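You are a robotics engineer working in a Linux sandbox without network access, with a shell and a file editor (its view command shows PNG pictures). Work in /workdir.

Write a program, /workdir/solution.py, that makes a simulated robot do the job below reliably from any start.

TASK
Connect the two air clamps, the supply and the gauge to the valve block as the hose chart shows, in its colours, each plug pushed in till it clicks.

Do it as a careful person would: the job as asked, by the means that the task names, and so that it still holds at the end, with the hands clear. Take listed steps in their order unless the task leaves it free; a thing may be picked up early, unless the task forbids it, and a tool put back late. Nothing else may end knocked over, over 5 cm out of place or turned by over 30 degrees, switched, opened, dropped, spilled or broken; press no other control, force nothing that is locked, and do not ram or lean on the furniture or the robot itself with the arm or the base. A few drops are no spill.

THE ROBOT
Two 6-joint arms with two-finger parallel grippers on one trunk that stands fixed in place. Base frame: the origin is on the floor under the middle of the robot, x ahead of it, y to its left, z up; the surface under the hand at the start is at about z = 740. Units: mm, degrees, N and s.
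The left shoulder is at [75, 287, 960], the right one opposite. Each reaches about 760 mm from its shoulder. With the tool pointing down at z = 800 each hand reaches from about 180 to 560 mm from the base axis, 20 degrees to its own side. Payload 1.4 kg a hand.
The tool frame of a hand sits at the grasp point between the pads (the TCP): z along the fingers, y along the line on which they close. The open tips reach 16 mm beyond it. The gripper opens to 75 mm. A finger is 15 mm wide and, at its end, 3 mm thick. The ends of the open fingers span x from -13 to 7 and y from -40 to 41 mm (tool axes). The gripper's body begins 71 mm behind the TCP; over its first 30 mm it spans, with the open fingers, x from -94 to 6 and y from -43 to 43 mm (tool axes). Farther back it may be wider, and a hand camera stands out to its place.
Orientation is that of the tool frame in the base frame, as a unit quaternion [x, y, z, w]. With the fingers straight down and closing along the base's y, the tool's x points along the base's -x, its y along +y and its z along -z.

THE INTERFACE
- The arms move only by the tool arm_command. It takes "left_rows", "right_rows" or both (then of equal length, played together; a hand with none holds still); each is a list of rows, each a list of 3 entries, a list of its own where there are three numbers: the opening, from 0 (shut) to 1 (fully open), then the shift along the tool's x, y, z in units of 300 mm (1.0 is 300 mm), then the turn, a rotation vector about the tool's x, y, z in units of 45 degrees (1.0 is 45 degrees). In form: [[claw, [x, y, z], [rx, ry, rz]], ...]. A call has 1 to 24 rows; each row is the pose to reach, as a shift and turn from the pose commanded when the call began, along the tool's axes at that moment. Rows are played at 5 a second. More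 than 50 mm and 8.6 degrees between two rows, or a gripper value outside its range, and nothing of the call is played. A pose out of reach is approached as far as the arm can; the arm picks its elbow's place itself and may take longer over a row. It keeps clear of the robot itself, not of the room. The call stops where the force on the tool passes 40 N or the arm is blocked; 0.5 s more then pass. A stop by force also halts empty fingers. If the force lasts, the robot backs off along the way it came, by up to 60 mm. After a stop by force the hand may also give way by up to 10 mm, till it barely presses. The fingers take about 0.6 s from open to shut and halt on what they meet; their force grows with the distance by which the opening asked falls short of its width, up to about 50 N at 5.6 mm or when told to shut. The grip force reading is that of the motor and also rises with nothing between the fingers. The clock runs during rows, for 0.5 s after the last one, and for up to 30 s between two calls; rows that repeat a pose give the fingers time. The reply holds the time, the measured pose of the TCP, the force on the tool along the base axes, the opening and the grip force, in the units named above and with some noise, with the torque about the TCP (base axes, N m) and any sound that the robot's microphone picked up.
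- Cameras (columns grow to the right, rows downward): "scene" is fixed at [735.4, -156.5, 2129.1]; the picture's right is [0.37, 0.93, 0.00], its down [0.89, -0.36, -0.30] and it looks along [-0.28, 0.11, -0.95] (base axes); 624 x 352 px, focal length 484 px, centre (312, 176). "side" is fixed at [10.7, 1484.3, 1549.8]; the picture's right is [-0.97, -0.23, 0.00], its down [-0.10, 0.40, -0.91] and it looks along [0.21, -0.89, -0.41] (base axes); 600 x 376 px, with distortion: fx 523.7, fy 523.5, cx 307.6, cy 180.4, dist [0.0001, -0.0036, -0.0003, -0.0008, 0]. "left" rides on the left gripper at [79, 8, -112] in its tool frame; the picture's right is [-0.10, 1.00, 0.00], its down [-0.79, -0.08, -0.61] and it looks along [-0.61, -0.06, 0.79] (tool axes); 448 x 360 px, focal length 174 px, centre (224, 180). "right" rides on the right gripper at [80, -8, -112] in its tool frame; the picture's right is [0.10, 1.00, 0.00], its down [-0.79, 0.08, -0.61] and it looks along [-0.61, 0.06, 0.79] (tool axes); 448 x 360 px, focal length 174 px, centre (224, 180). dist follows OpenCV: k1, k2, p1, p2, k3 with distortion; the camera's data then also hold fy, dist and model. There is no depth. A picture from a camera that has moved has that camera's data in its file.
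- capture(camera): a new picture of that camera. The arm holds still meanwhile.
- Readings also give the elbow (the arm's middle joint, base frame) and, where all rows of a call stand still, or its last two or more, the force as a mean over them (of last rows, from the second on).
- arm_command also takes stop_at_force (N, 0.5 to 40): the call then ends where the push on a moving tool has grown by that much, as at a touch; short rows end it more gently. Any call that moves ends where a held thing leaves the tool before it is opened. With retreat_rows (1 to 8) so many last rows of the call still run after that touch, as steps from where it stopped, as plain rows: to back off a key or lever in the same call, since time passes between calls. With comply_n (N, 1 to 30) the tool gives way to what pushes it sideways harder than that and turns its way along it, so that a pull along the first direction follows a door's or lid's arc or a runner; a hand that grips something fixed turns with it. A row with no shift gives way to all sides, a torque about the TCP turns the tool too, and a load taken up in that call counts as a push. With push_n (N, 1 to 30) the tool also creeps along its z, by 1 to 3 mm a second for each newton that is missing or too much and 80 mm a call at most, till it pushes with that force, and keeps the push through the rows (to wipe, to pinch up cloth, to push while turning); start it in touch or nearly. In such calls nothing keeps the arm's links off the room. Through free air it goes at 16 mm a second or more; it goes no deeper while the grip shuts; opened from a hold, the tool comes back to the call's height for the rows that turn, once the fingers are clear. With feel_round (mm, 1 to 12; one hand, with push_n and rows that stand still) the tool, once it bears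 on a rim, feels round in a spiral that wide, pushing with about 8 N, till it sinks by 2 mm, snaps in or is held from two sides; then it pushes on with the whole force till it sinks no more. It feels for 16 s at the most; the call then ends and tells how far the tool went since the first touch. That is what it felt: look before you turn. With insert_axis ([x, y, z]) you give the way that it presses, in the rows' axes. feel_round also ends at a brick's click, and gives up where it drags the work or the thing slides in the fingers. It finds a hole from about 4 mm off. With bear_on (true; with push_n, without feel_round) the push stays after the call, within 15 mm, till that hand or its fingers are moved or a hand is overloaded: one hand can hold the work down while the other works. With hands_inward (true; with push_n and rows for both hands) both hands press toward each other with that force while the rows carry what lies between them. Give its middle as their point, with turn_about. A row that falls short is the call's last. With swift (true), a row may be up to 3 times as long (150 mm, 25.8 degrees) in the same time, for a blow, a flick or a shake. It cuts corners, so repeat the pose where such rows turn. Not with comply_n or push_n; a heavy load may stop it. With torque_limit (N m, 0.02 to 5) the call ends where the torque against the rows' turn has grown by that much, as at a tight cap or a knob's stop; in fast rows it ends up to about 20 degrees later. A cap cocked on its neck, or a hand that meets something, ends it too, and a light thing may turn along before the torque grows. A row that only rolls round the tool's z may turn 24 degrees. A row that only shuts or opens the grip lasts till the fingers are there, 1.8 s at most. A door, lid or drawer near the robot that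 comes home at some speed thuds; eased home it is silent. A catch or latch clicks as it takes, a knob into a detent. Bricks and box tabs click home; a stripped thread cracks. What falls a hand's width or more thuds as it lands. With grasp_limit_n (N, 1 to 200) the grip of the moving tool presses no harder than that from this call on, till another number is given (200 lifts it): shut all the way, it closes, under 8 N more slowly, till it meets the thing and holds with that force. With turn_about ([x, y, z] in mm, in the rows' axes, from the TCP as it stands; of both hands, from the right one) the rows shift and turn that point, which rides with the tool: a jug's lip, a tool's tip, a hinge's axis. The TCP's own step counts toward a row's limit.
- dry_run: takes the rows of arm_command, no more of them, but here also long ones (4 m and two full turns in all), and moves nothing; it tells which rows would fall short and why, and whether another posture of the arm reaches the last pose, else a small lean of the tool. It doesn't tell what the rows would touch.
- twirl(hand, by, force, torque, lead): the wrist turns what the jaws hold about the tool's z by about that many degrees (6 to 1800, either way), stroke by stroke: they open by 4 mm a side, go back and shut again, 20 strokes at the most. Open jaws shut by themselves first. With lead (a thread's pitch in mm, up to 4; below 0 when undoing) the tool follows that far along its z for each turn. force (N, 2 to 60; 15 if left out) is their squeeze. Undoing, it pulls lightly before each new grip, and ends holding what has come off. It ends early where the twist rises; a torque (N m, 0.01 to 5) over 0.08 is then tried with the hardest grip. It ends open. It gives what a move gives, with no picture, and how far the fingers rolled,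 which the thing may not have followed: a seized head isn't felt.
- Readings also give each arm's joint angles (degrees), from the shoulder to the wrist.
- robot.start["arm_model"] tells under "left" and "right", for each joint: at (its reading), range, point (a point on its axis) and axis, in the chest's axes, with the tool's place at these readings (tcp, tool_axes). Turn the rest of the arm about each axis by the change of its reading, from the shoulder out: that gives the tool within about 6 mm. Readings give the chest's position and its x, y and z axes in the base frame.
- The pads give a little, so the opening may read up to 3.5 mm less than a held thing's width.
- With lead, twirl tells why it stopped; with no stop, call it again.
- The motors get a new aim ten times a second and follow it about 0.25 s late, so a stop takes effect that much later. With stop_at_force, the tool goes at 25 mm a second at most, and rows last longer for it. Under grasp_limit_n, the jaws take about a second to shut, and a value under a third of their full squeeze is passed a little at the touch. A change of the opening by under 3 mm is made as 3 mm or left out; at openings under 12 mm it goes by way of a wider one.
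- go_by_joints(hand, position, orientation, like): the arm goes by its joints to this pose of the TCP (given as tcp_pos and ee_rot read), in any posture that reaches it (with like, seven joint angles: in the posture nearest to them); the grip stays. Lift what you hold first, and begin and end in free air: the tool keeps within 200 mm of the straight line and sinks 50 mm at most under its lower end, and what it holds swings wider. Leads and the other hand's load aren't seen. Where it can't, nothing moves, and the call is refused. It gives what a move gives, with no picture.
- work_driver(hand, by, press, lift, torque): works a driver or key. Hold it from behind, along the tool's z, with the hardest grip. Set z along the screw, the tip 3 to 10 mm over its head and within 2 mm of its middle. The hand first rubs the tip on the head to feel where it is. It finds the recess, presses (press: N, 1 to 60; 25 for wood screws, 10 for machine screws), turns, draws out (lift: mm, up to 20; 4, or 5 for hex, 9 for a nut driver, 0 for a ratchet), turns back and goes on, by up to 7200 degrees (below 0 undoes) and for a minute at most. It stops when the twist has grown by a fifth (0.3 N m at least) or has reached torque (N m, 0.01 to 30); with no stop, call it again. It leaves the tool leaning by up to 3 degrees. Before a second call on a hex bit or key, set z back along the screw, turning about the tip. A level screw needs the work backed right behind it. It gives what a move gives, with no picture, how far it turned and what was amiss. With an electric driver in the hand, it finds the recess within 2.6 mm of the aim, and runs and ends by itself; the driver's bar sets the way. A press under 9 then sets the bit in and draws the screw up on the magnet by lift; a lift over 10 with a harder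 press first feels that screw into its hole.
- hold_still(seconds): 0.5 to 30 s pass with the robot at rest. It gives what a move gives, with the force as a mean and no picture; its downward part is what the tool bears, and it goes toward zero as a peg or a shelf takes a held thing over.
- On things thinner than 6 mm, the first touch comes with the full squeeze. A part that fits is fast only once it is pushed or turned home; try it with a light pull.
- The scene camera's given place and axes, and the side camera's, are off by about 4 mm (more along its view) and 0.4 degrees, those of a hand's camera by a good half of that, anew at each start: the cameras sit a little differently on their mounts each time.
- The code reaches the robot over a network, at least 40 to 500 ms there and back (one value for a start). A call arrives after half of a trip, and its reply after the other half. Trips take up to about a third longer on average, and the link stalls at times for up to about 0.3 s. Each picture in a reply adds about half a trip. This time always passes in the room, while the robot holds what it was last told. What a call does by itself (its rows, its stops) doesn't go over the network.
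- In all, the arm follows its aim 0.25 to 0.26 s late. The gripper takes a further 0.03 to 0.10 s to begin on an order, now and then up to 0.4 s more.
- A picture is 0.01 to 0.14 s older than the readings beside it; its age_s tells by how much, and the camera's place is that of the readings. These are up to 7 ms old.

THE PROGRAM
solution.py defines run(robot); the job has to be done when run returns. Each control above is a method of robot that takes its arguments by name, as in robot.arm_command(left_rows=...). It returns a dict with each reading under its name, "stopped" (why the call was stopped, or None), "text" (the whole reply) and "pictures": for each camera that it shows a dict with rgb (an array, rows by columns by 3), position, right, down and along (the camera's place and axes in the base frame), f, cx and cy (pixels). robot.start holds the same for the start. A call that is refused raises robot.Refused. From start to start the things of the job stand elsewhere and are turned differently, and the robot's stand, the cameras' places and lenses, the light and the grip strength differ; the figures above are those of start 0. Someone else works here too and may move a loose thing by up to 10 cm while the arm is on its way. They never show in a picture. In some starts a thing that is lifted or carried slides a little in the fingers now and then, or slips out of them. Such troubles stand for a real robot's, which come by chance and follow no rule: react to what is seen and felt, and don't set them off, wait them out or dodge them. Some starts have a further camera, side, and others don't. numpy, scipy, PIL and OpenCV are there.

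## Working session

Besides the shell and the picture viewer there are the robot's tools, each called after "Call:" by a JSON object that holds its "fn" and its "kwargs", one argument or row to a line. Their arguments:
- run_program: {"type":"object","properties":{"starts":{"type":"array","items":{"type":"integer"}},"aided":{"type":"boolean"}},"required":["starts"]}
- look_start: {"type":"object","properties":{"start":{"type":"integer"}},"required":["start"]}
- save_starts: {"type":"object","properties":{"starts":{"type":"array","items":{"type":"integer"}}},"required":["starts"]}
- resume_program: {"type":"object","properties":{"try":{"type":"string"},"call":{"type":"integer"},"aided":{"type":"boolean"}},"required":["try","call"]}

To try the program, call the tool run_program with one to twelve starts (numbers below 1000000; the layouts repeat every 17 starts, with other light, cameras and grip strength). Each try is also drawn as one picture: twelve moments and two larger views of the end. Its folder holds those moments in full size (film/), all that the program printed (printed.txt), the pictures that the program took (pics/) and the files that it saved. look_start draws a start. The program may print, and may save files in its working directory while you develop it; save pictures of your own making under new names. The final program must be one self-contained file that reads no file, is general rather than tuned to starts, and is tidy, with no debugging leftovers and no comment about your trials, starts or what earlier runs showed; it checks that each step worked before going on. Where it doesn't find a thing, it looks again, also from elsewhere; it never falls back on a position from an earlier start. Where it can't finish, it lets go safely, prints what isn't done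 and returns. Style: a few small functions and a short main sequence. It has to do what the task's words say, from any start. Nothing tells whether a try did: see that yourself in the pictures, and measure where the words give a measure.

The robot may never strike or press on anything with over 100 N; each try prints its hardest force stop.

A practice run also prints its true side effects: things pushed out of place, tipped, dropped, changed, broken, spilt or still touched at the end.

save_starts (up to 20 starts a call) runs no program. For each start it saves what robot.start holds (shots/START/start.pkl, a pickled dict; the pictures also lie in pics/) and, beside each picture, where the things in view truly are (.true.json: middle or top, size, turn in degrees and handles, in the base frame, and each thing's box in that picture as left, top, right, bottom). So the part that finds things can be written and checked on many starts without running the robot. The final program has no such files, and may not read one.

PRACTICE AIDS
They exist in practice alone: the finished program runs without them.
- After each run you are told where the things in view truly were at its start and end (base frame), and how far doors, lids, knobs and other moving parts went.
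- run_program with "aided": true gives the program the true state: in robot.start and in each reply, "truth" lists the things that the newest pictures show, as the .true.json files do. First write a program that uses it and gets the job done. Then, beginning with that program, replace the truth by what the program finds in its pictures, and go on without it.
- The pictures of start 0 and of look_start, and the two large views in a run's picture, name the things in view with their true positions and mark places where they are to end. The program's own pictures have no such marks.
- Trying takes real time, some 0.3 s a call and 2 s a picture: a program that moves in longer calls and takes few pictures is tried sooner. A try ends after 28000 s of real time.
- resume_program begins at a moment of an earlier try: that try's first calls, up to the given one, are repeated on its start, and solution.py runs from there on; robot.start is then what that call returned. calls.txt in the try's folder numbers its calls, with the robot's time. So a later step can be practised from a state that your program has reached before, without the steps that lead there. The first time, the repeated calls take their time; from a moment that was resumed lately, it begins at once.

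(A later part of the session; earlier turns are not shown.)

Call:
{"fn": "run_program", "kwargs": {
  "starts": [80,81,82,83,84,85,86,87,88,89,90,91]
}}

```text
start 80: the program ran to its end; ended at 874 s after 483 calls; force stops 0; side effects: none; picture: runs/060_start80/film.png
truly, at the start (base frame, mm): yellow clamp hose middle [261.0, 276.0, 744.0]; yellow hose plug middle [351.0, 360.0, 747.0], turned -70.0 degrees; yellow hose plug middle [384.0, 269.0, 747.0], turned -70.0 degrees; blue clamp hose middle [282.0, 43.0, 744.0]; blue hose plug middle [390.0, 102.0, 747.0], turned -84.0 degrees; blue hose plug middle [399.0, 7.0, 747.0], turned -84.0 degrees; red clamp hose middle [325.0, 6.0, 746.0]; red hose plug middle [435.0, 60.0, 747.0], turned -87.0 degrees; red hose plug middle [440.0, -36.0, 747.0], turned -87.0 degrees; red clamp hose middle [281.0, -116.0, 744.0]; red hose plug middle [385.0, -81.0, 747.0], turned -93.0 degrees; red hose plug middle [394.0, -103.0, 747.0], turned -64.0 degrees; blue clamp hose middle [243.0, -264.0, 744.0]; blue hose plug middle [357.0, -227.0, 747.0], turned -96.0 degrees; blue hose plug middle [353.0, -316.0, 747.0], turned -93.0 degrees; white clamp hose middle [313.0, -429.0, 744.0]
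truly, at the end (base frame, mm): yellow clamp hose middle [374.0, 177.0, 774.0]; yellow hose plug middle [474.0, 295.0, 785.0], turned -89.0 degrees; yellow hose plug middle [474.0, 60.0, 785.0], turned -91.0 degrees; blue clamp hose middle [373.0, 83.0, 768.0]; blue hose plug middle [474.0, 192.0, 785.0], turned -89.0 degrees; blue hose plug middle [473.0, -28.0, 784.0], turned -91.0 degrees; red clamp hose middle [365.0, 83.0, 766.0]; red hose plug middle [474.0, 148.0, 785.0], turned -90.0 degrees; red hose plug middle [474.0, 16.0, 785.0], turned -90.0 degrees; red clamp hose middle [373.0, -182.0, 769.0]; red hose plug middle [474.0, -73.0, 785.0], turned -88.0 degrees; red hose plug middle [474.0, -291.0, 785.0], turned -92.0 degrees; blue clamp hose middle [364.0, -180.0, 767.0]; blue hose plug middle [474.0, -116.0, 785.0], turned -90.0 degrees; blue hose plug middle [474.0, -248.0, 785.0], turned -91.0 degrees; white clamp hose middle [375.0, -278.0, 773.0]

start 81: the program ran to its end; ended at 998 s after 562 calls; force stops 0; side effects: none; picture: runs/060_start81/film.png
truly, at the start (base frame, mm): yellow clamp hose middle [255.0, 171.0, 743.0]; yellow hose plug middle [357.0, 236.0, 748.0], turned -81.0 degrees; yellow hose plug middle [376.0, 144.0, 747.0], turned -80.0 degrees; blue clamp hose middle [371.0, 228.0, 744.0]; blue hose plug middle [490.0, 261.0, 747.0], turned -98.0 degrees; blue hose plug middle [477.0, 166.0, 747.0], turned -98.0 degrees; red clamp hose middle [321.0, 11.0, 744.0]; red hose plug middle [419.0, 85.0, 747.0], turned -76.0 degrees; red hose plug middle [442.0, -8.0, 747.0], turned -76.0 degrees; red clamp hose middle [349.0, -36.0, 749.0]; red hose plug middle [453.0, -42.0, 749.0], turned 103.0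 degrees; red hose plug middle [446.0, -83.0, 748.0], turned 49.0 degrees; blue clamp hose middle [391.0, -226.0, 744.0]; blue hose plug middle [511.0, -222.0, 747.0], turned -111.0 degrees; blue hose plug middle [488.0, -293.0, 747.0], turned -101.0 degrees; white clamp hose middle [347.0, -401.0, 744.0]
truly, at the end (base frame, mm): yellow clamp hose middle [425.0, 177.0, 770.0]; yellow hose plug middle [524.0, 295.0, 785.0], turned -89.0 degrees; yellow hose plug middle [524.0, 60.0, 785.0], turned -91.0 degrees; blue clamp hose middle [422.0, 82.0, 773.0]; blue hose plug middle [524.0, 191.0, 785.0], turned -88.0 degrees; blue hose plug middle [524.0, -28.0, 785.0], turned -91.0 degrees; red clamp hose middle [413.0, 83.0, 772.0]; red hose plug middle [524.0, 148.0, 785.0], turned -90.0 degrees; red hose plug middle [524.0, 16.0, 785.0], turned -90.0 degrees; red clamp hose middle [424.0, -176.0, 772.0]; red hose plug middle [524.0, -72.0, 785.0], turned -90.0 degrees; red hose plug middle [524.0, -292.0, 785.0], turned 89.0 degrees; blue clamp hose middle [414.0, -186.0, 769.0]; blue hose plug middle [524.0, -116.0, 785.0], turned -90.0 degrees; blue hose plug middle [524.0, -248.0, 786.0], turned -90.0 degrees; white clamp hose middle [424.0, -277.0, 781.0]

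start 82: the program ran to its end; ended at 924 s after 501 calls; force stops 0; side effects: none; picture: runs/060_start82/film.png
truly, at the start (base frame, mm): yellow clamp hose middle [250.0, 417.0, 744.0]; yellow hose plug middle [372.0, 415.0, 747.0], turned -114.0 degrees; yellow hose plug middle [333.0, 327.0, 747.0], turned -114.0 degrees; blue clamp hose middle [267.0, 204.0, 744.0]; blue hose plug middle [380.0, 253.0, 747.0], turned -90.0 degrees; blue hose plug middle [380.0, 157.0, 747.0], turned -90.0 degrees; red clamp hose middle [320.0, 53.0, 744.0]; red hose plug middle [423.0, 116.0, 747.0], turned -84.0 degrees; red hose plug middle [440.0, 19.0, 747.0], turned -83.0 degrees; red clamp hose middle [296.0, 27.0, 746.0]; red hose plug middle [417.0, 37.0, 747.0], turned -107.0 degrees; red hose plug middle [395.0, -32.0, 747.0], turned -97.0 degrees; blue clamp hose middle [329.0, -194.0, 744.0]; blue hose plug middle [441.0, -142.0, 747.0], turned -88.0 degrees; blue hose plug middle [444.0, -238.0, 747.0], turned -88.0 degrees; white clamp hose middle [340.0, -342.0, 744.0]
truly, at the end (base frame, mm): yellow clamp hose middle [374.0, 227.0, 773.0]; yellow hose plug middle [474.0, 345.0, 784.0], turned -89.0 degrees; yellow hose plug middle [474.0, 110.0, 785.0], turned -91.0 degrees; blue clamp hose middle [372.0, 132.0, 770.0]; blue hose plug middle [474.0, 241.0, 785.0], turned -88.0 degrees; blue hose plug middle [473.0, 22.0, 785.0], turned -91.0 degrees; red clamp hose middle [365.0, 133.0, 764.0]; red hose plug middle [474.0, 198.0, 785.0], turned -90.0 degrees; red hose plug middle [474.0, 66.0, 785.0], turned -90.0 degrees; red clamp hose middle [373.0, -133.0, 768.0]; red hose plug middle [474.0, -22.0, 785.0], turned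 -89.0 degrees; red hose plug middle [474.0, -241.0, 785.0], turned -92.0 degrees; blue clamp hose middle [364.0, -130.0, 765.0]; blue hose plug middle [474.0, -66.0, 785.0], turned -90.0 degrees; blue hose plug middle [474.0, -198.0, 785.0], turned -90.0 degrees; white clamp hose middle [375.0, -228.0, 773.0]

start 83: the program ran to its end; ended at 902 s after 507 calls; force stops 0; side effects: none; picture: runs/060_start83/film.png
truly, at the start (base frame, mm): yellow clamp hose middle [285.0, 492.0, 744.0]; yellow hose plug middle [404.0, 523.0, 747.0], turned -98.0 degrees; yellow hose plug middle [390.0, 428.0, 747.0], turned -98.0 degrees; blue clamp hose middle [256.0, 377.0, 744.0]; blue hose plug middle [374.0, 345.0, 747.0], turned -128.0 degrees; blue hose plug middle [314.0, 270.0, 747.0], turned -128.0 degrees; red clamp hose middle [347.0, 164.0, 744.0]; red hose plug middle [458.0, 216.0, 747.0], turned -88.0 degrees; red hose plug middle [461.0, 120.0, 747.0], turned -88.0 degrees; red clamp hose middle [261.0, 87.0, 746.0]; red hose plug middle [362.0, 157.0, 748.0], turned -78.0 degrees; red hose plug middle [381.0, 58.0, 747.0], turned -81.0 degrees; blue clamp hose middle [302.0, -166.0, 744.0]; blue hose plug middle [366.0, -62.0, 747.0], turned -54.0 degrees; blue hose plug middle [422.0, -140.0, 747.0], turned -54.0 degrees; white clamp hose middle [257.0, -316.0, 744.0]
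truly, at the end (base frame, mm): yellow clamp hose middle [375.0, 327.0, 774.0]; yellow hose plug middle [474.0, 445.0, 785.0], turned -90.0 degrees; yellow hose plug middle [474.0, 210.0, 785.0], turned -91.0 degrees; blue clamp hose middle [373.0, 233.0, 769.0]; blue hose plug middle [474.0, 342.0, 785.0], turned -89.0 degrees; blue hose plug middle [474.0, 123.0, 785.0], turned -92.0 degrees; red clamp hose middle [364.0, 232.0, 767.0]; red hose plug middle [474.0, 298.0, 785.0], turned -90.0 degrees; red hose plug middle [474.0, 166.0, 785.0], turned -90.0 degrees; red clamp hose middle [372.0, -33.0, 769.0]; red hose plug middle [474.0, 77.0, 785.0], turned -88.0 degrees; red hose plug middle [474.0, -141.0, 784.0], turned -91.0 degrees; blue clamp hose middle [364.0, -31.0, 766.0]; blue hose plug middle [474.0, 34.0, 785.0], turned -89.0 degrees; blue hose plug middle [474.0, -98.0, 785.0], turned -91.0 degrees; white clamp hose middle [374.0, -128.0, 773.0]

start 84: the program ran to its end; ended at 1006 s after 553 calls; force stops 0; side effects: none; picture: runs/060_start84/film.png
truly, at the start (base frame, mm): yellow clamp hose middle [381.0, 295.0, 744.0]; yellow hose plug middle [489.0, 354.0, 747.0], turned -84.0 degrees; yellow hose plug middle [498.0, 258.0, 747.0], turned -84.0 degrees; blue clamp hose middle [280.0, 58.0, 744.0]; blue hose plug middle [394.0, 117.0, 747.0], turned -84.0 degrees; blue hose plug middle [393.0, 9.0, 748.0], turned -90.0 degrees; red clamp hose middle [390.0, 47.0, 744.0]; red hose plug middle [497.0, 108.0, 747.0], turned -82.0 degrees; red hose plug middle [508.0, 13.0, 747.0], turned -83.0 degrees; red clamp hose middle [322.0, -73.0, 746.0]; red hose plug middle [446.0, -70.0, 747.0], turned -110.0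 degrees; red hose plug middle [410.0, -156.0, 748.0], turned -111.0 degrees; blue clamp hose middle [324.0, -172.0, 744.0]; blue hose plug middle [430.0, -115.0, 747.0], turned -87.0 degrees; blue hose plug middle [444.0, -215.0, 747.0], turned -88.0 degrees; white clamp hose middle [265.0, -316.0, 743.0]
truly, at the end (base frame, mm): yellow clamp hose middle [424.0, 178.0, 774.0]; yellow hose plug middle [524.0, 295.0, 785.0], turned -90.0 degrees; yellow hose plug middle [524.0, 61.0, 785.0], turned -92.0 degrees; blue clamp hose middle [422.0, 82.0, 770.0]; blue hose plug middle [524.0, 191.0, 785.0], turned -88.0 degrees; blue hose plug middle [524.0, -27.0, 785.0], turned -92.0 degrees; red clamp hose middle [415.0, 82.0, 764.0]; red hose plug middle [524.0, 148.0, 785.0], turned -90.0 degrees; red hose plug middle [524.0, 16.0, 785.0], turned -90.0 degrees; red clamp hose middle [422.0, -183.0, 771.0]; red hose plug middle [524.0, -72.0, 785.0], turned -89.0 degrees; red hose plug middle [524.0, -292.0, 785.0], turned -91.0 degrees; blue clamp hose middle [415.0, -182.0, 764.0]; blue hose plug middle [524.0, -116.0, 785.0], turned -90.0 degrees; blue hose plug middle [524.0, -248.0, 785.0], turned -90.0 degrees; white clamp hose middle [425.0, -277.0, 773.0]

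start 85: the program ran to its end; ended at 968 s after 622 calls; force stops 2, the hardest at 40 N; side effects: none; picture: runs/060_start85/film.png
truly, at the start (base frame, mm): yellow clamp hose middle [273.0, 256.0, 746.0]; yellow hose plug middle [349.0, 355.0, 747.0], turned -57.0 degrees; yellow hose plug middle [382.0, 288.0, 748.0], turned -49.0 degrees; blue clamp hose middle [298.0, 161.0, 746.0]; blue hose plug middle [411.0, 202.0, 747.0], turned -94.0 degrees; blue hose plug middle [410.0, 111.0, 747.0], turned -92.0 degrees; red clamp hose middle [260.0, 15.0, 744.0]; red hose plug middle [369.0, 70.0, 747.0], turned -86.0 degrees; red hose plug middle [376.0, -23.0, 747.0], turned -86.0 degrees; red clamp hose middle [337.0, -84.0, 744.0]; red hose plug middle [452.0, -49.0, 747.0], turned -97.0 degrees; red hose plug middle [447.0, -144.0, 747.0], turned -97.0 degrees; blue clamp hose middle [269.0, -164.0, 746.0]; blue hose plug middle [339.0, -40.0, 755.0], turned -50.0 degrees; blue hose plug middle [399.0, -206.0, 747.0], turned -83.0 degrees; white clamp hose middle [314.0, -301.0, 744.0]
truly, at the end (base frame, mm): yellow clamp hose middle [308.0, 87.0, 760.0]; yellow hose plug middle [148.0, 93.0, 698.0], turned -77.0 degrees; yellow hose plug middle [474.0, 60.0, 786.0], turned -88.0 degrees; blue clamp hose middle [373.0, 82.0, 768.0]; blue hose plug middle [474.0, 191.0, 785.0], turned -89.0 degrees; blue hose plug middle [474.0, -27.0, 785.0], turned -92.0 degrees; red clamp hose middle [365.0, 81.0, 765.0]; red hose plug middle [474.0, 148.0, 785.0], turned -89.0 degrees; red hose plug middle [474.0, 16.0, 785.0], turned -91.0 degrees; red clamp hose middle [373.0, -182.0, 768.0]; red hose plug middle [474.0, -72.0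, 784.0], turned -89.0 degrees; red hose plug middle [474.0, -292.0, 785.0], turned -92.0 degrees; blue clamp hose middle [364.0, -182.0, 766.0]; blue hose plug middle [474.0, -116.0, 785.0], turned -90.0 degrees; blue hose plug middle [474.0, -248.0, 785.0], turned -90.0 degrees; white clamp hose middle [375.0, -277.0, 773.0]
Not done: no yellow plug has clicked into SUPPLY OUT.

start 86: the program ran to its end; ended at 1365 s after 705 calls; force stops 0; side effects: none; picture: runs/060_start86/film.png
truly, at the start (base frame, mm): yellow clamp hose middle [247.0, 288.0, 744.0]; yellow hose plug middle [354.0, 349.0, 747.0], turned -83.0 degrees; yellow hose plug middle [365.0, 254.0, 747.0], turned -83.0 degrees; blue clamp hose middle [327.0, 181.0, 744.0]; blue hose plug middle [442.0, 223.0, 747.0], turned -93.0 degrees; blue hose plug middle [437.0, 127.0, 747.0], turned -93.0 degrees; red clamp hose middle [262.0, 101.0, 746.0]; red hose plug middle [369.0, 163.0, 748.0], turned -81.0 degrees; red hose plug middle [379.0, 66.0, 747.0], turned -84.0 degrees; red clamp hose middle [249.0, 36.0, 746.0]; red hose plug middle [352.0, 102.0, 747.0], turned -79.0 degrees; red hose plug middle [368.0, 9.0, 747.0], turned -81.0 degrees; blue clamp hose middle [313.0, -124.0, 746.0]; blue hose plug middle [429.0, -99.0, 747.0], turned -102.0 degrees; blue hose plug middle [421.0, -179.0, 747.0], turned -95.0 degrees; white clamp hose middle [305.0, -174.0, 744.0]
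truly, at the end (base frame, mm): yellow clamp hose middle [375.0, 277.0, 772.0]; yellow hose plug middle [474.0, 395.0, 784.0], turned -89.0 degrees; yellow hose plug middle [474.0, 160.0, 785.0], turned -91.0 degrees; blue clamp hose middle [374.0, 182.0, 766.0]; blue hose plug middle [474.0, 291.0, 785.0], turned -89.0 degrees; blue hose plug middle [474.0, 72.0, 785.0], turned -91.0 degrees; red clamp hose middle [364.0, 183.0, 767.0]; red hose plug middle [474.0, 248.0, 785.0], turned -90.0 degrees; red hose plug middle [474.0, 116.0, 785.0], turned -90.0 degrees; red clamp hose middle [385.0, -106.0, 771.0]; red hose plug middle [473.0, 27.0, 785.0], turned -88.0 degrees; red hose plug middle [473.0, -193.0, 784.0], turned -88.0 degrees; blue clamp hose middle [364.0, -77.0, 767.0]; blue hose plug middle [474.0, -16.0, 784.0], turned -90.0 degrees; blue hose plug middle [472.0, -148.0, 785.0], turned -90.0 degrees; white clamp hose middle [383.0, -163.0, 771.0]

start 87: the program ran to its end; ended at 1015 s after 570 calls; force stops 0; side effects: none; picture: runs/060_start87/film.png
truly, at the start (base frame, mm): yellow clamp hose middle [321.0, 307.0, 746.0]; yellow hose plug middle [386.0, 410.0, 747.0], turned -55.0 degrees; yellow hose plug middle [439.0, 336.0, 747.0], turned -52.0 degrees; blue clamp hose middle [260.0, 247.0, 744.0]; blue hose plug middle [381.0, 251.0, 748.0], turned -112.0 degrees; blue hose plug middle [349.0, 160.0, 747.0], turned -112.0 degrees; red clamp hose middle [257.0, -43.0, 746.0]; red hose plug middle [360.0, 15.0, 747.0], turned -83.0 degrees; red hose plug middle [376.0, -66.0, 748.0], turned -80.0 degrees; red clamp hose middle [337.0, -81.0, 744.0]; red hose plug middle [449.0, -30.0, 747.0], turned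 -89.0 degrees; red hose plug middle [451.0, -126.0, 747.0], turned -89.0 degrees; blue clamp hose middle [275.0, -258.0, 744.0]; blue hose plug middle [348.0, -159.0, 747.0], turned -60.0 degrees; blue hose plug middle [397.0, -242.0, 747.0], turned -60.0 degrees; white clamp hose middle [317.0, -392.0, 744.0]
truly, at the end (base frame, mm): yellow clamp hose middle [383.0, 217.0, 776.0]; yellow hose plug middle [474.0, 344.0, 785.0], turned -87.0 degrees; yellow hose plug middle [474.0, 111.0, 785.0], turned -93.0 degrees; blue clamp hose middle [381.0, 128.0, 767.0]; blue hose plug middle [474.0, 241.0, 785.0], turned -88.0 degrees; blue hose plug middle [474.0, 22.0, 785.0], turned -92.0 degrees; red clamp hose middle [368.0, 111.0, 767.0]; red hose plug middle [474.0, 197.0, 784.0], turned -88.0 degrees; red hose plug middle [474.0, 66.0, 785.0], turned -90.0 degrees; red clamp hose middle [372.0, -132.0, 768.0]; red hose plug middle [474.0, -23.0, 785.0], turned -88.0 degrees; red hose plug middle [473.0, -242.0, 785.0], turned -92.0 degrees; blue clamp hose middle [363.0, -132.0, 771.0]; blue hose plug middle [474.0, -66.0, 785.0], turned -89.0 degrees; blue hose plug middle [474.0, -198.0, 785.0], turned -91.0 degrees; white clamp hose middle [375.0, -227.0, 775.0]

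start 88: the program ran to its end; ended at 1338 s after 761 calls; force stops 0; side effects: none; picture: runs/060_start88/film.png
truly, at the start (base frame, mm): yellow clamp hose middle [269.0, 419.0, 744.0]; yellow hose plug middle [388.0, 452.0, 747.0], turned -97.0 degrees; yellow hose plug middle [376.0, 357.0, 747.0], turned -97.0 degrees; blue clamp hose middle [324.0, 279.0, 744.0]; blue hose plug middle [445.0, 298.0, 747.0], turned -104.0 degrees; blue hose plug middle [422.0, 205.0, 747.0], turned -104.0 degrees; red clamp hose middle [293.0, 104.0, 746.0]; red hose plug middle [396.0, 152.0, 747.0], turned -89.0 degrees; red hose plug middle [412.0, 95.0, 747.0], turned -74.0 degrees; red clamp hose middle [300.0, 84.0, 744.0]; red hose plug middle [427.0, 114.0, 747.0], turned -98.0 degrees; red hose plug middle [393.0, 7.0, 747.0], turned -103.0 degrees; blue clamp hose middle [243.0, -197.0, 745.0]; blue hose plug middle [315.0, -92.0, 747.0], turned -55.0 degrees; blue hose plug middle [362.0, -183.0, 748.0], turned -60.0 degrees; white clamp hose middle [248.0, -202.0, 746.0]
truly, at the end (base frame, mm): yellow clamp hose middle [375.0, 278.0, 774.0]; yellow hose plug middle [474.0, 395.0, 785.0], turned -90.0 degrees; yellow hose plug middle [474.0, 160.0, 785.0], turned -91.0 degrees; blue clamp hose middle [372.0, 182.0, 770.0]; blue hose plug middle [474.0, 291.0, 785.0], turned -88.0 degrees; blue hose plug middle [474.0, 73.0, 785.0], turned -91.0 degrees; red clamp hose middle [365.0, 182.0, 764.0]; red hose plug middle [474.0, 248.0, 785.0], turned -90.0 degrees; red hose plug middle [474.0, 116.0, 785.0], turned -90.0 degrees; red clamp hose middle [371.0, -83.0, 775.0]; red hose plug middle [474.0, 27.0, 785.0], turned -88.0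 degrees; red hose plug middle [474.0, -192.0, 785.0], turned -91.0 degrees; blue clamp hose middle [364.0, -82.0, 769.0]; blue hose plug middle [474.0, -16.0, 785.0], turned -89.0 degrees; blue hose plug middle [474.0, -148.0, 785.0], turned -90.0 degrees; white clamp hose middle [376.0, -177.0, 768.0]

start 89: the program ran to its end; ended at 1009 s after 557 calls; force stops 0; side effects: none; picture: runs/060_start89/film.png
truly, at the start (base frame, mm): yellow clamp hose middle [406.0, 337.0, 744.0]; yellow hose plug middle [526.0, 309.0, 747.0], turned -126.0 degrees; yellow hose plug middle [469.0, 232.0, 747.0], turned -126.0 degrees; blue clamp hose middle [321.0, 155.0, 744.0]; blue hose plug middle [442.0, 176.0, 747.0], turned -103.0 degrees; blue hose plug middle [419.0, 82.0, 747.0], turned -103.0 degrees; red clamp hose middle [322.0, -84.0, 744.0]; red hose plug middle [441.0, -66.0, 747.0], turned -106.0 degrees; red hose plug middle [419.0, -169.0, 747.0], turned -111.0 degrees; red clamp hose middle [376.0, -179.0, 746.0]; red hose plug middle [473.0, -107.0, 747.0], turned -78.0 degrees; red hose plug middle [501.0, -205.0, 747.0], turned -81.0 degrees; blue clamp hose middle [287.0, -275.0, 745.0]; blue hose plug middle [409.0, -240.0, 747.0], turned -94.0 degrees; blue hose plug middle [391.0, -330.0, 748.0], turned -94.0 degrees; white clamp hose middle [385.0, -355.0, 744.0]
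truly, at the end (base frame, mm): yellow clamp hose middle [425.0, 127.0, 773.0]; yellow hose plug middle [524.0, 245.0, 785.0], turned -90.0 degrees; yellow hose plug middle [524.0, 10.0, 785.0], turned -90.0 degrees; blue clamp hose middle [423.0, 32.0, 768.0]; blue hose plug middle [524.0, 142.0, 785.0], turned -89.0 degrees; blue hose plug middle [524.0, -78.0, 785.0], turned -92.0 degrees; red clamp hose middle [415.0, 30.0, 765.0]; red hose plug middle [524.0, 98.0, 785.0], turned -90.0 degrees; red hose plug middle [524.0, -34.0, 785.0], turned -89.0 degrees; red clamp hose middle [423.0, -233.0, 767.0]; red hose plug middle [524.0, -123.0, 785.0], turned -89.0 degrees; red hose plug middle [524.0, -342.0, 785.0], turned -91.0 degrees; blue clamp hose middle [415.0, -231.0, 765.0]; blue hose plug middle [524.0, -166.0, 785.0], turned -90.0 degrees; blue hose plug middle [524.0, -298.0, 785.0], turned -90.0 degrees; white clamp hose middle [425.0, -328.0, 773.0]

start 90: the program ran to its end; ended at 850 s after 516 calls; force stops 0; side effects: none; picture: runs/060_start90/film.png
truly, at the start (base frame, mm): yellow clamp hose middle [294.0, 291.0, 744.0]; yellow hose plug middle [372.0, 385.0, 747.0], turned -63.0 degrees; yellow hose plug middle [416.0, 300.0, 747.0], turned -63.0 degrees; blue clamp hose middle [297.0, 151.0, 746.0]; blue hose plug middle [422.0, 161.0, 747.0], turned -110.0 degrees; blue hose plug middle [376.0, 48.0, 748.0], turned -122.0 degrees; red clamp hose middle [317.0, 55.0, 744.0]; red hose plug middle [424.0, 113.0, 747.0], turned -87.0 degrees; red hose plug middle [435.0, 13.0, 747.0], turned -87.0 degrees; red clamp hose middle [315.0, -52.0, 744.0]; red hose plug middle [436.0, -26.0, 747.0], turned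 -100.0 degrees; red hose plug middle [415.0, -120.0, 747.0], turned -101.0 degrees; blue clamp hose middle [254.0, -197.0, 744.0]; blue hose plug middle [376.0, -183.0, 747.0], turned -106.0 degrees; blue hose plug middle [349.0, -275.0, 747.0], turned -106.0 degrees; white clamp hose middle [365.0, -443.0, 744.0]
truly, at the end (base frame, mm): yellow clamp hose middle [375.0, 227.0, 774.0]; yellow hose plug middle [474.0, 345.0, 785.0], turned -89.0 degrees; yellow hose plug middle [474.0, 110.0, 785.0], turned -90.0 degrees; blue clamp hose middle [373.0, 131.0, 769.0]; blue hose plug middle [474.0, 241.0, 785.0], turned -89.0 degrees; blue hose plug middle [474.0, 22.0, 785.0], turned -90.0 degrees; red clamp hose middle [364.0, 133.0, 767.0]; red hose plug middle [474.0, 198.0, 785.0], turned -90.0 degrees; red hose plug middle [474.0, 66.0, 785.0], turned -90.0 degrees; red clamp hose middle [373.0, -133.0, 768.0]; red hose plug middle [474.0, -22.0, 785.0], turned -89.0 degrees; red hose plug middle [474.0, -242.0, 785.0], turned -91.0 degrees; blue clamp hose middle [365.0, -130.0, 766.0]; blue hose plug middle [474.0, -66.0, 785.0], turned -90.0 degrees; blue hose plug middle [474.0, -198.0, 785.0], turned -90.0 degrees; white clamp hose middle [375.0, -228.0, 773.0]

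start 91: the program ran to its end; ended at 944 s after 552 calls; force stops 0; side effects: none; picture: runs/060_start91/film.png
truly, at the start (base frame, mm): yellow clamp hose middle [396.0, 488.0, 744.0]; yellow hose plug middle [510.0, 534.0, 747.0], turned -91.0 degrees; yellow hose plug middle [508.0, 438.0, 747.0], turned -91.0 degrees; blue clamp hose middle [375.0, 332.0, 744.0]; blue hose plug middle [491.0, 372.0, 747.0], turned -94.0 degrees; blue hose plug middle [484.0, 276.0, 747.0], turned -94.0 degrees; red clamp hose middle [360.0, 79.0, 744.0]; red hose plug middle [456.0, 153.0, 747.0], turned -78.0 degrees; red hose plug middle [485.0, 43.0, 747.0], turned -86.0 degrees; red clamp hose middle [352.0, 64.0, 746.0]; red hose plug middle [471.0, 63.0, 747.0], turned -113.0 degrees; red hose plug middle [449.0, -1.0, 747.0], turned -100.0 degrees; blue clamp hose middle [366.0, -103.0, 746.0]; blue hose plug middle [474.0, -47.0, 747.0], turned -83.0 degrees; blue hose plug middle [480.0, -120.0, 748.0], turned -75.0 degrees; white clamp hose middle [356.0, -178.0, 746.0]
truly, at the end (base frame, mm): yellow clamp hose middle [425.0, 327.0, 774.0]; yellow hose plug middle [524.0, 444.0, 785.0], turned -89.0 degrees; yellow hose plug middle [524.0, 210.0, 785.0], turned -90.0 degrees; blue clamp hose middle [423.0, 231.0, 768.0]; blue hose plug middle [524.0, 341.0, 785.0], turned -89.0 degrees; blue hose plug middle [524.0, 122.0, 785.0], turned -90.0 degrees; red clamp hose middle [414.0, 233.0, 766.0]; red hose plug middle [524.0, 298.0, 785.0], turned -90.0 degrees; red hose plug middle [524.0, 166.0, 785.0], turned -91.0 degrees; red clamp hose middle [423.0, -35.0, 767.0]; red hose plug middle [524.0, 77.0, 785.0], turned -88.0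 degrees; red hose plug middle [524.0, -142.0, 785.0], turned -91.0 degrees; blue clamp hose middle [422.0, -34.0, 764.0]; blue hose plug middle [524.0, 34.0, 785.0], turned -89.0 degrees; blue hose plug middle [524.0, -98.0, 785.0], turned -91.0 degrees; white clamp hose middle [430.0, -124.0, 774.0]
```

```bash
cd /workdir; ls; ls runs/060_start85 runs/060_start85/pics runs/060_start85/film; cat runs/060_start85/printed.txt; wc -l solution.py; cmp solution.py final_v1.py
```

```text
__pycache__
ba.py
dev.py
ed.py
final_v1.py
head0.py
held.pkl
kin.py
lib.py
load.log
lod.pkl
mk.sh
mont.py
o1.txt
o2.txt
pics
plan_old.py
runs
shots
sm.py
sm2.sh
solution.py
src
src_v0
src_v1
src_v10
src_v2
src_v3
src_v4
src_v5
src_v6
src_v7
src_v8
src_v9
start0
t1.py
t10.py
t11.py
t12.py
t13.py
t14.py
t15.py
t16.py
t17.py
t18.py
t19.py
t2.py
t20.py
t21.py
t22.py
t23.py
t24.py
t25.py
t26.py
t27.py
t3.py
t4.py
t5.py
t6.py
t7.py
t8.py
t9.py
t_det.py
t_reach.py
v.png
v0.png
v1.png
v2.png
runs/060_start85:
calls.txt
film
film.png
pics
printed.txt
solution.py

runs/060_start85/film:
00_0s.png
01_36s.png
02_78s.png
03_117s.png
04_172s.png
05_245s.png
06_304s.png
07_423s.png
08_590s.png
09_735s.png
10_862s.png
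11_968s.png

runs/060_start85/pics:
000_left.json
000_left.png
000_right.json
000_right.png
000_scene.json
000_scene.png
000_side.json
000_side.png
003_left.json
003_left.png
006_left.json
006_left.png
008_left.json
008_left.png
010_left.json
010_left.png
014_right.json
014_right.png
017_right.json
017_right.png
019_right.json
019_right.png
021_right.json
021_right.png
025_right.json
025_right.png
027_right.json
027_right.png
030_right.json
030_right.png
045_right.json
045_right.png
060_right.json
060_right.png
062_right.json
062_right.png
064_right.json
064_right.png
074_right.json
074_right.png
089_right.json
089_right.png
100_right.json
100_right.png
102_right.json
102_right.png
104_right.json
104_right.png
108_left.json
108_left.png
110_left.json
110_left.png
113_left.json
113_left.png
127_left.json
127_left.png
138_left.json
138_left.png
141_left.json
141_left.png
143_left.json
143_left.png
152_left.json
152_left.png
163_left.json
163_left.png
173_left.json
173_left.png
175_left.json
175_left.png
177_left.json
177_left.png
184_left.json
184_left.png
194_left.json
194_left.png
205_left.json
205_left.png
207_left.json
207_left.png
209_left.json
209_left.png
218_left.json
218_left.png
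228_left.json
228_left.png
238_left.json
238_left.png
240_left.json
240_left.png
242_left.json
242_left.png
248_left.json
248_left.png
261_left.json
261_left.png
270_left.json
270_left.png
273_left.json
273_left.png
275_left.json
275_left.png
286_left.json
286_left.png
297_left.json
297_left.png
299_left.json
299_left.png
301_left.json
301_left.png
311_left.json
311_left.png
322_left.json
322_left.png
324_left.json
324_left.png
326_left.json
326_left.png
334_left.json
334_left.png
348_left.json
348_left.png
358_left.json
358_left.png
360_left.json
360_left.png
362_left.json
362_left.png
364_left.json
364_left.png
366_left.json
366_left.png
368_left.json
368_left.png
370_left.json
370_left.png
373_left.json
373_left.png
375_left.json
375_left.png
377_left.json
377_left.png
379_left.json
379_left.png
381_left.json
381_left.png
383_left.json
383_left.png
385_left.json
385_left.png
387_left.json
387_left.png
390_right.json
390_right.png
393_right.json
393_right.png
395_right.json
395_right.png
401_right.json
401_right.png
412_right.json
412_right.png
421_right.json
421_right.png
423_right.json
423_right.png
425_right.json
425_right.png
434_right.json
434_right.png
444_right.json
444_right.png
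454_right.json
454_right.png
463_right.json
463_right.png
465_right.json
465_right.png
467_right.json
467_right.png
474_right.json
474_right.png
483_right.json
483_right.png
485_right.json
485_right.png
487_right.json
487_right.png
493_right.json
493_right.png
507_right.json
507_right.png
516_right.json
516_right.png
531_right.json
531_right.png
533_right.json
533_right.png
535_right.json
535_right.png
544_right.json
544_right.png
554_right.json
554_right.png
563_right.json
563_right.png
565_right.json
565_right.png
568_right.json
568_right.png
574_right.json
574_right.png
584_right.json
584_right.png
594_right.json
594_right.png
596_right.json
596_right.png
598_right.json
598_right.png
601_left.json
601_left.png
603_left.json
603_left.png
605_left.json
605_left.png
607_left.json
607_left.png
609_left.json
609_left.png
611_left.json
611_left.png
613_left.json
613_left.png
615_left.json
615_left.png
617_left.json
617_left.png
619_left.json
619_left.png
621_left.json
621_left.png
623_left.json
623_left.png
625_left.json
625_left.png
627_left.json
627_left.png
629_left.json
629_left.png
633_right.json
633_right.png
635_right.json
635_right.png
637_right.json
637_right.png
640_left.json
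640_left.png
642_left.json
642_left.png
644_left.json
644_left.png
646_left.json
646_left.png
648_left.json
648_left.png
650_left.json
650_left.png
652_left.json
652_left.png
654_left.json
654_left.png
656_left.json
656_left.png
658_left.json
658_left.png
660_left.json
660_left.png
662_left.json
662_left.png
664_left.json
664_left.png
666_left.json
666_left.png
668_left.json
668_left.png
672_right.json
672_right.png
674_right.json
674_right.png
676_right.json
676_right.png
Not done: no yellow plug has clicked into SUPPLY OUT.
1195 solution.py
```

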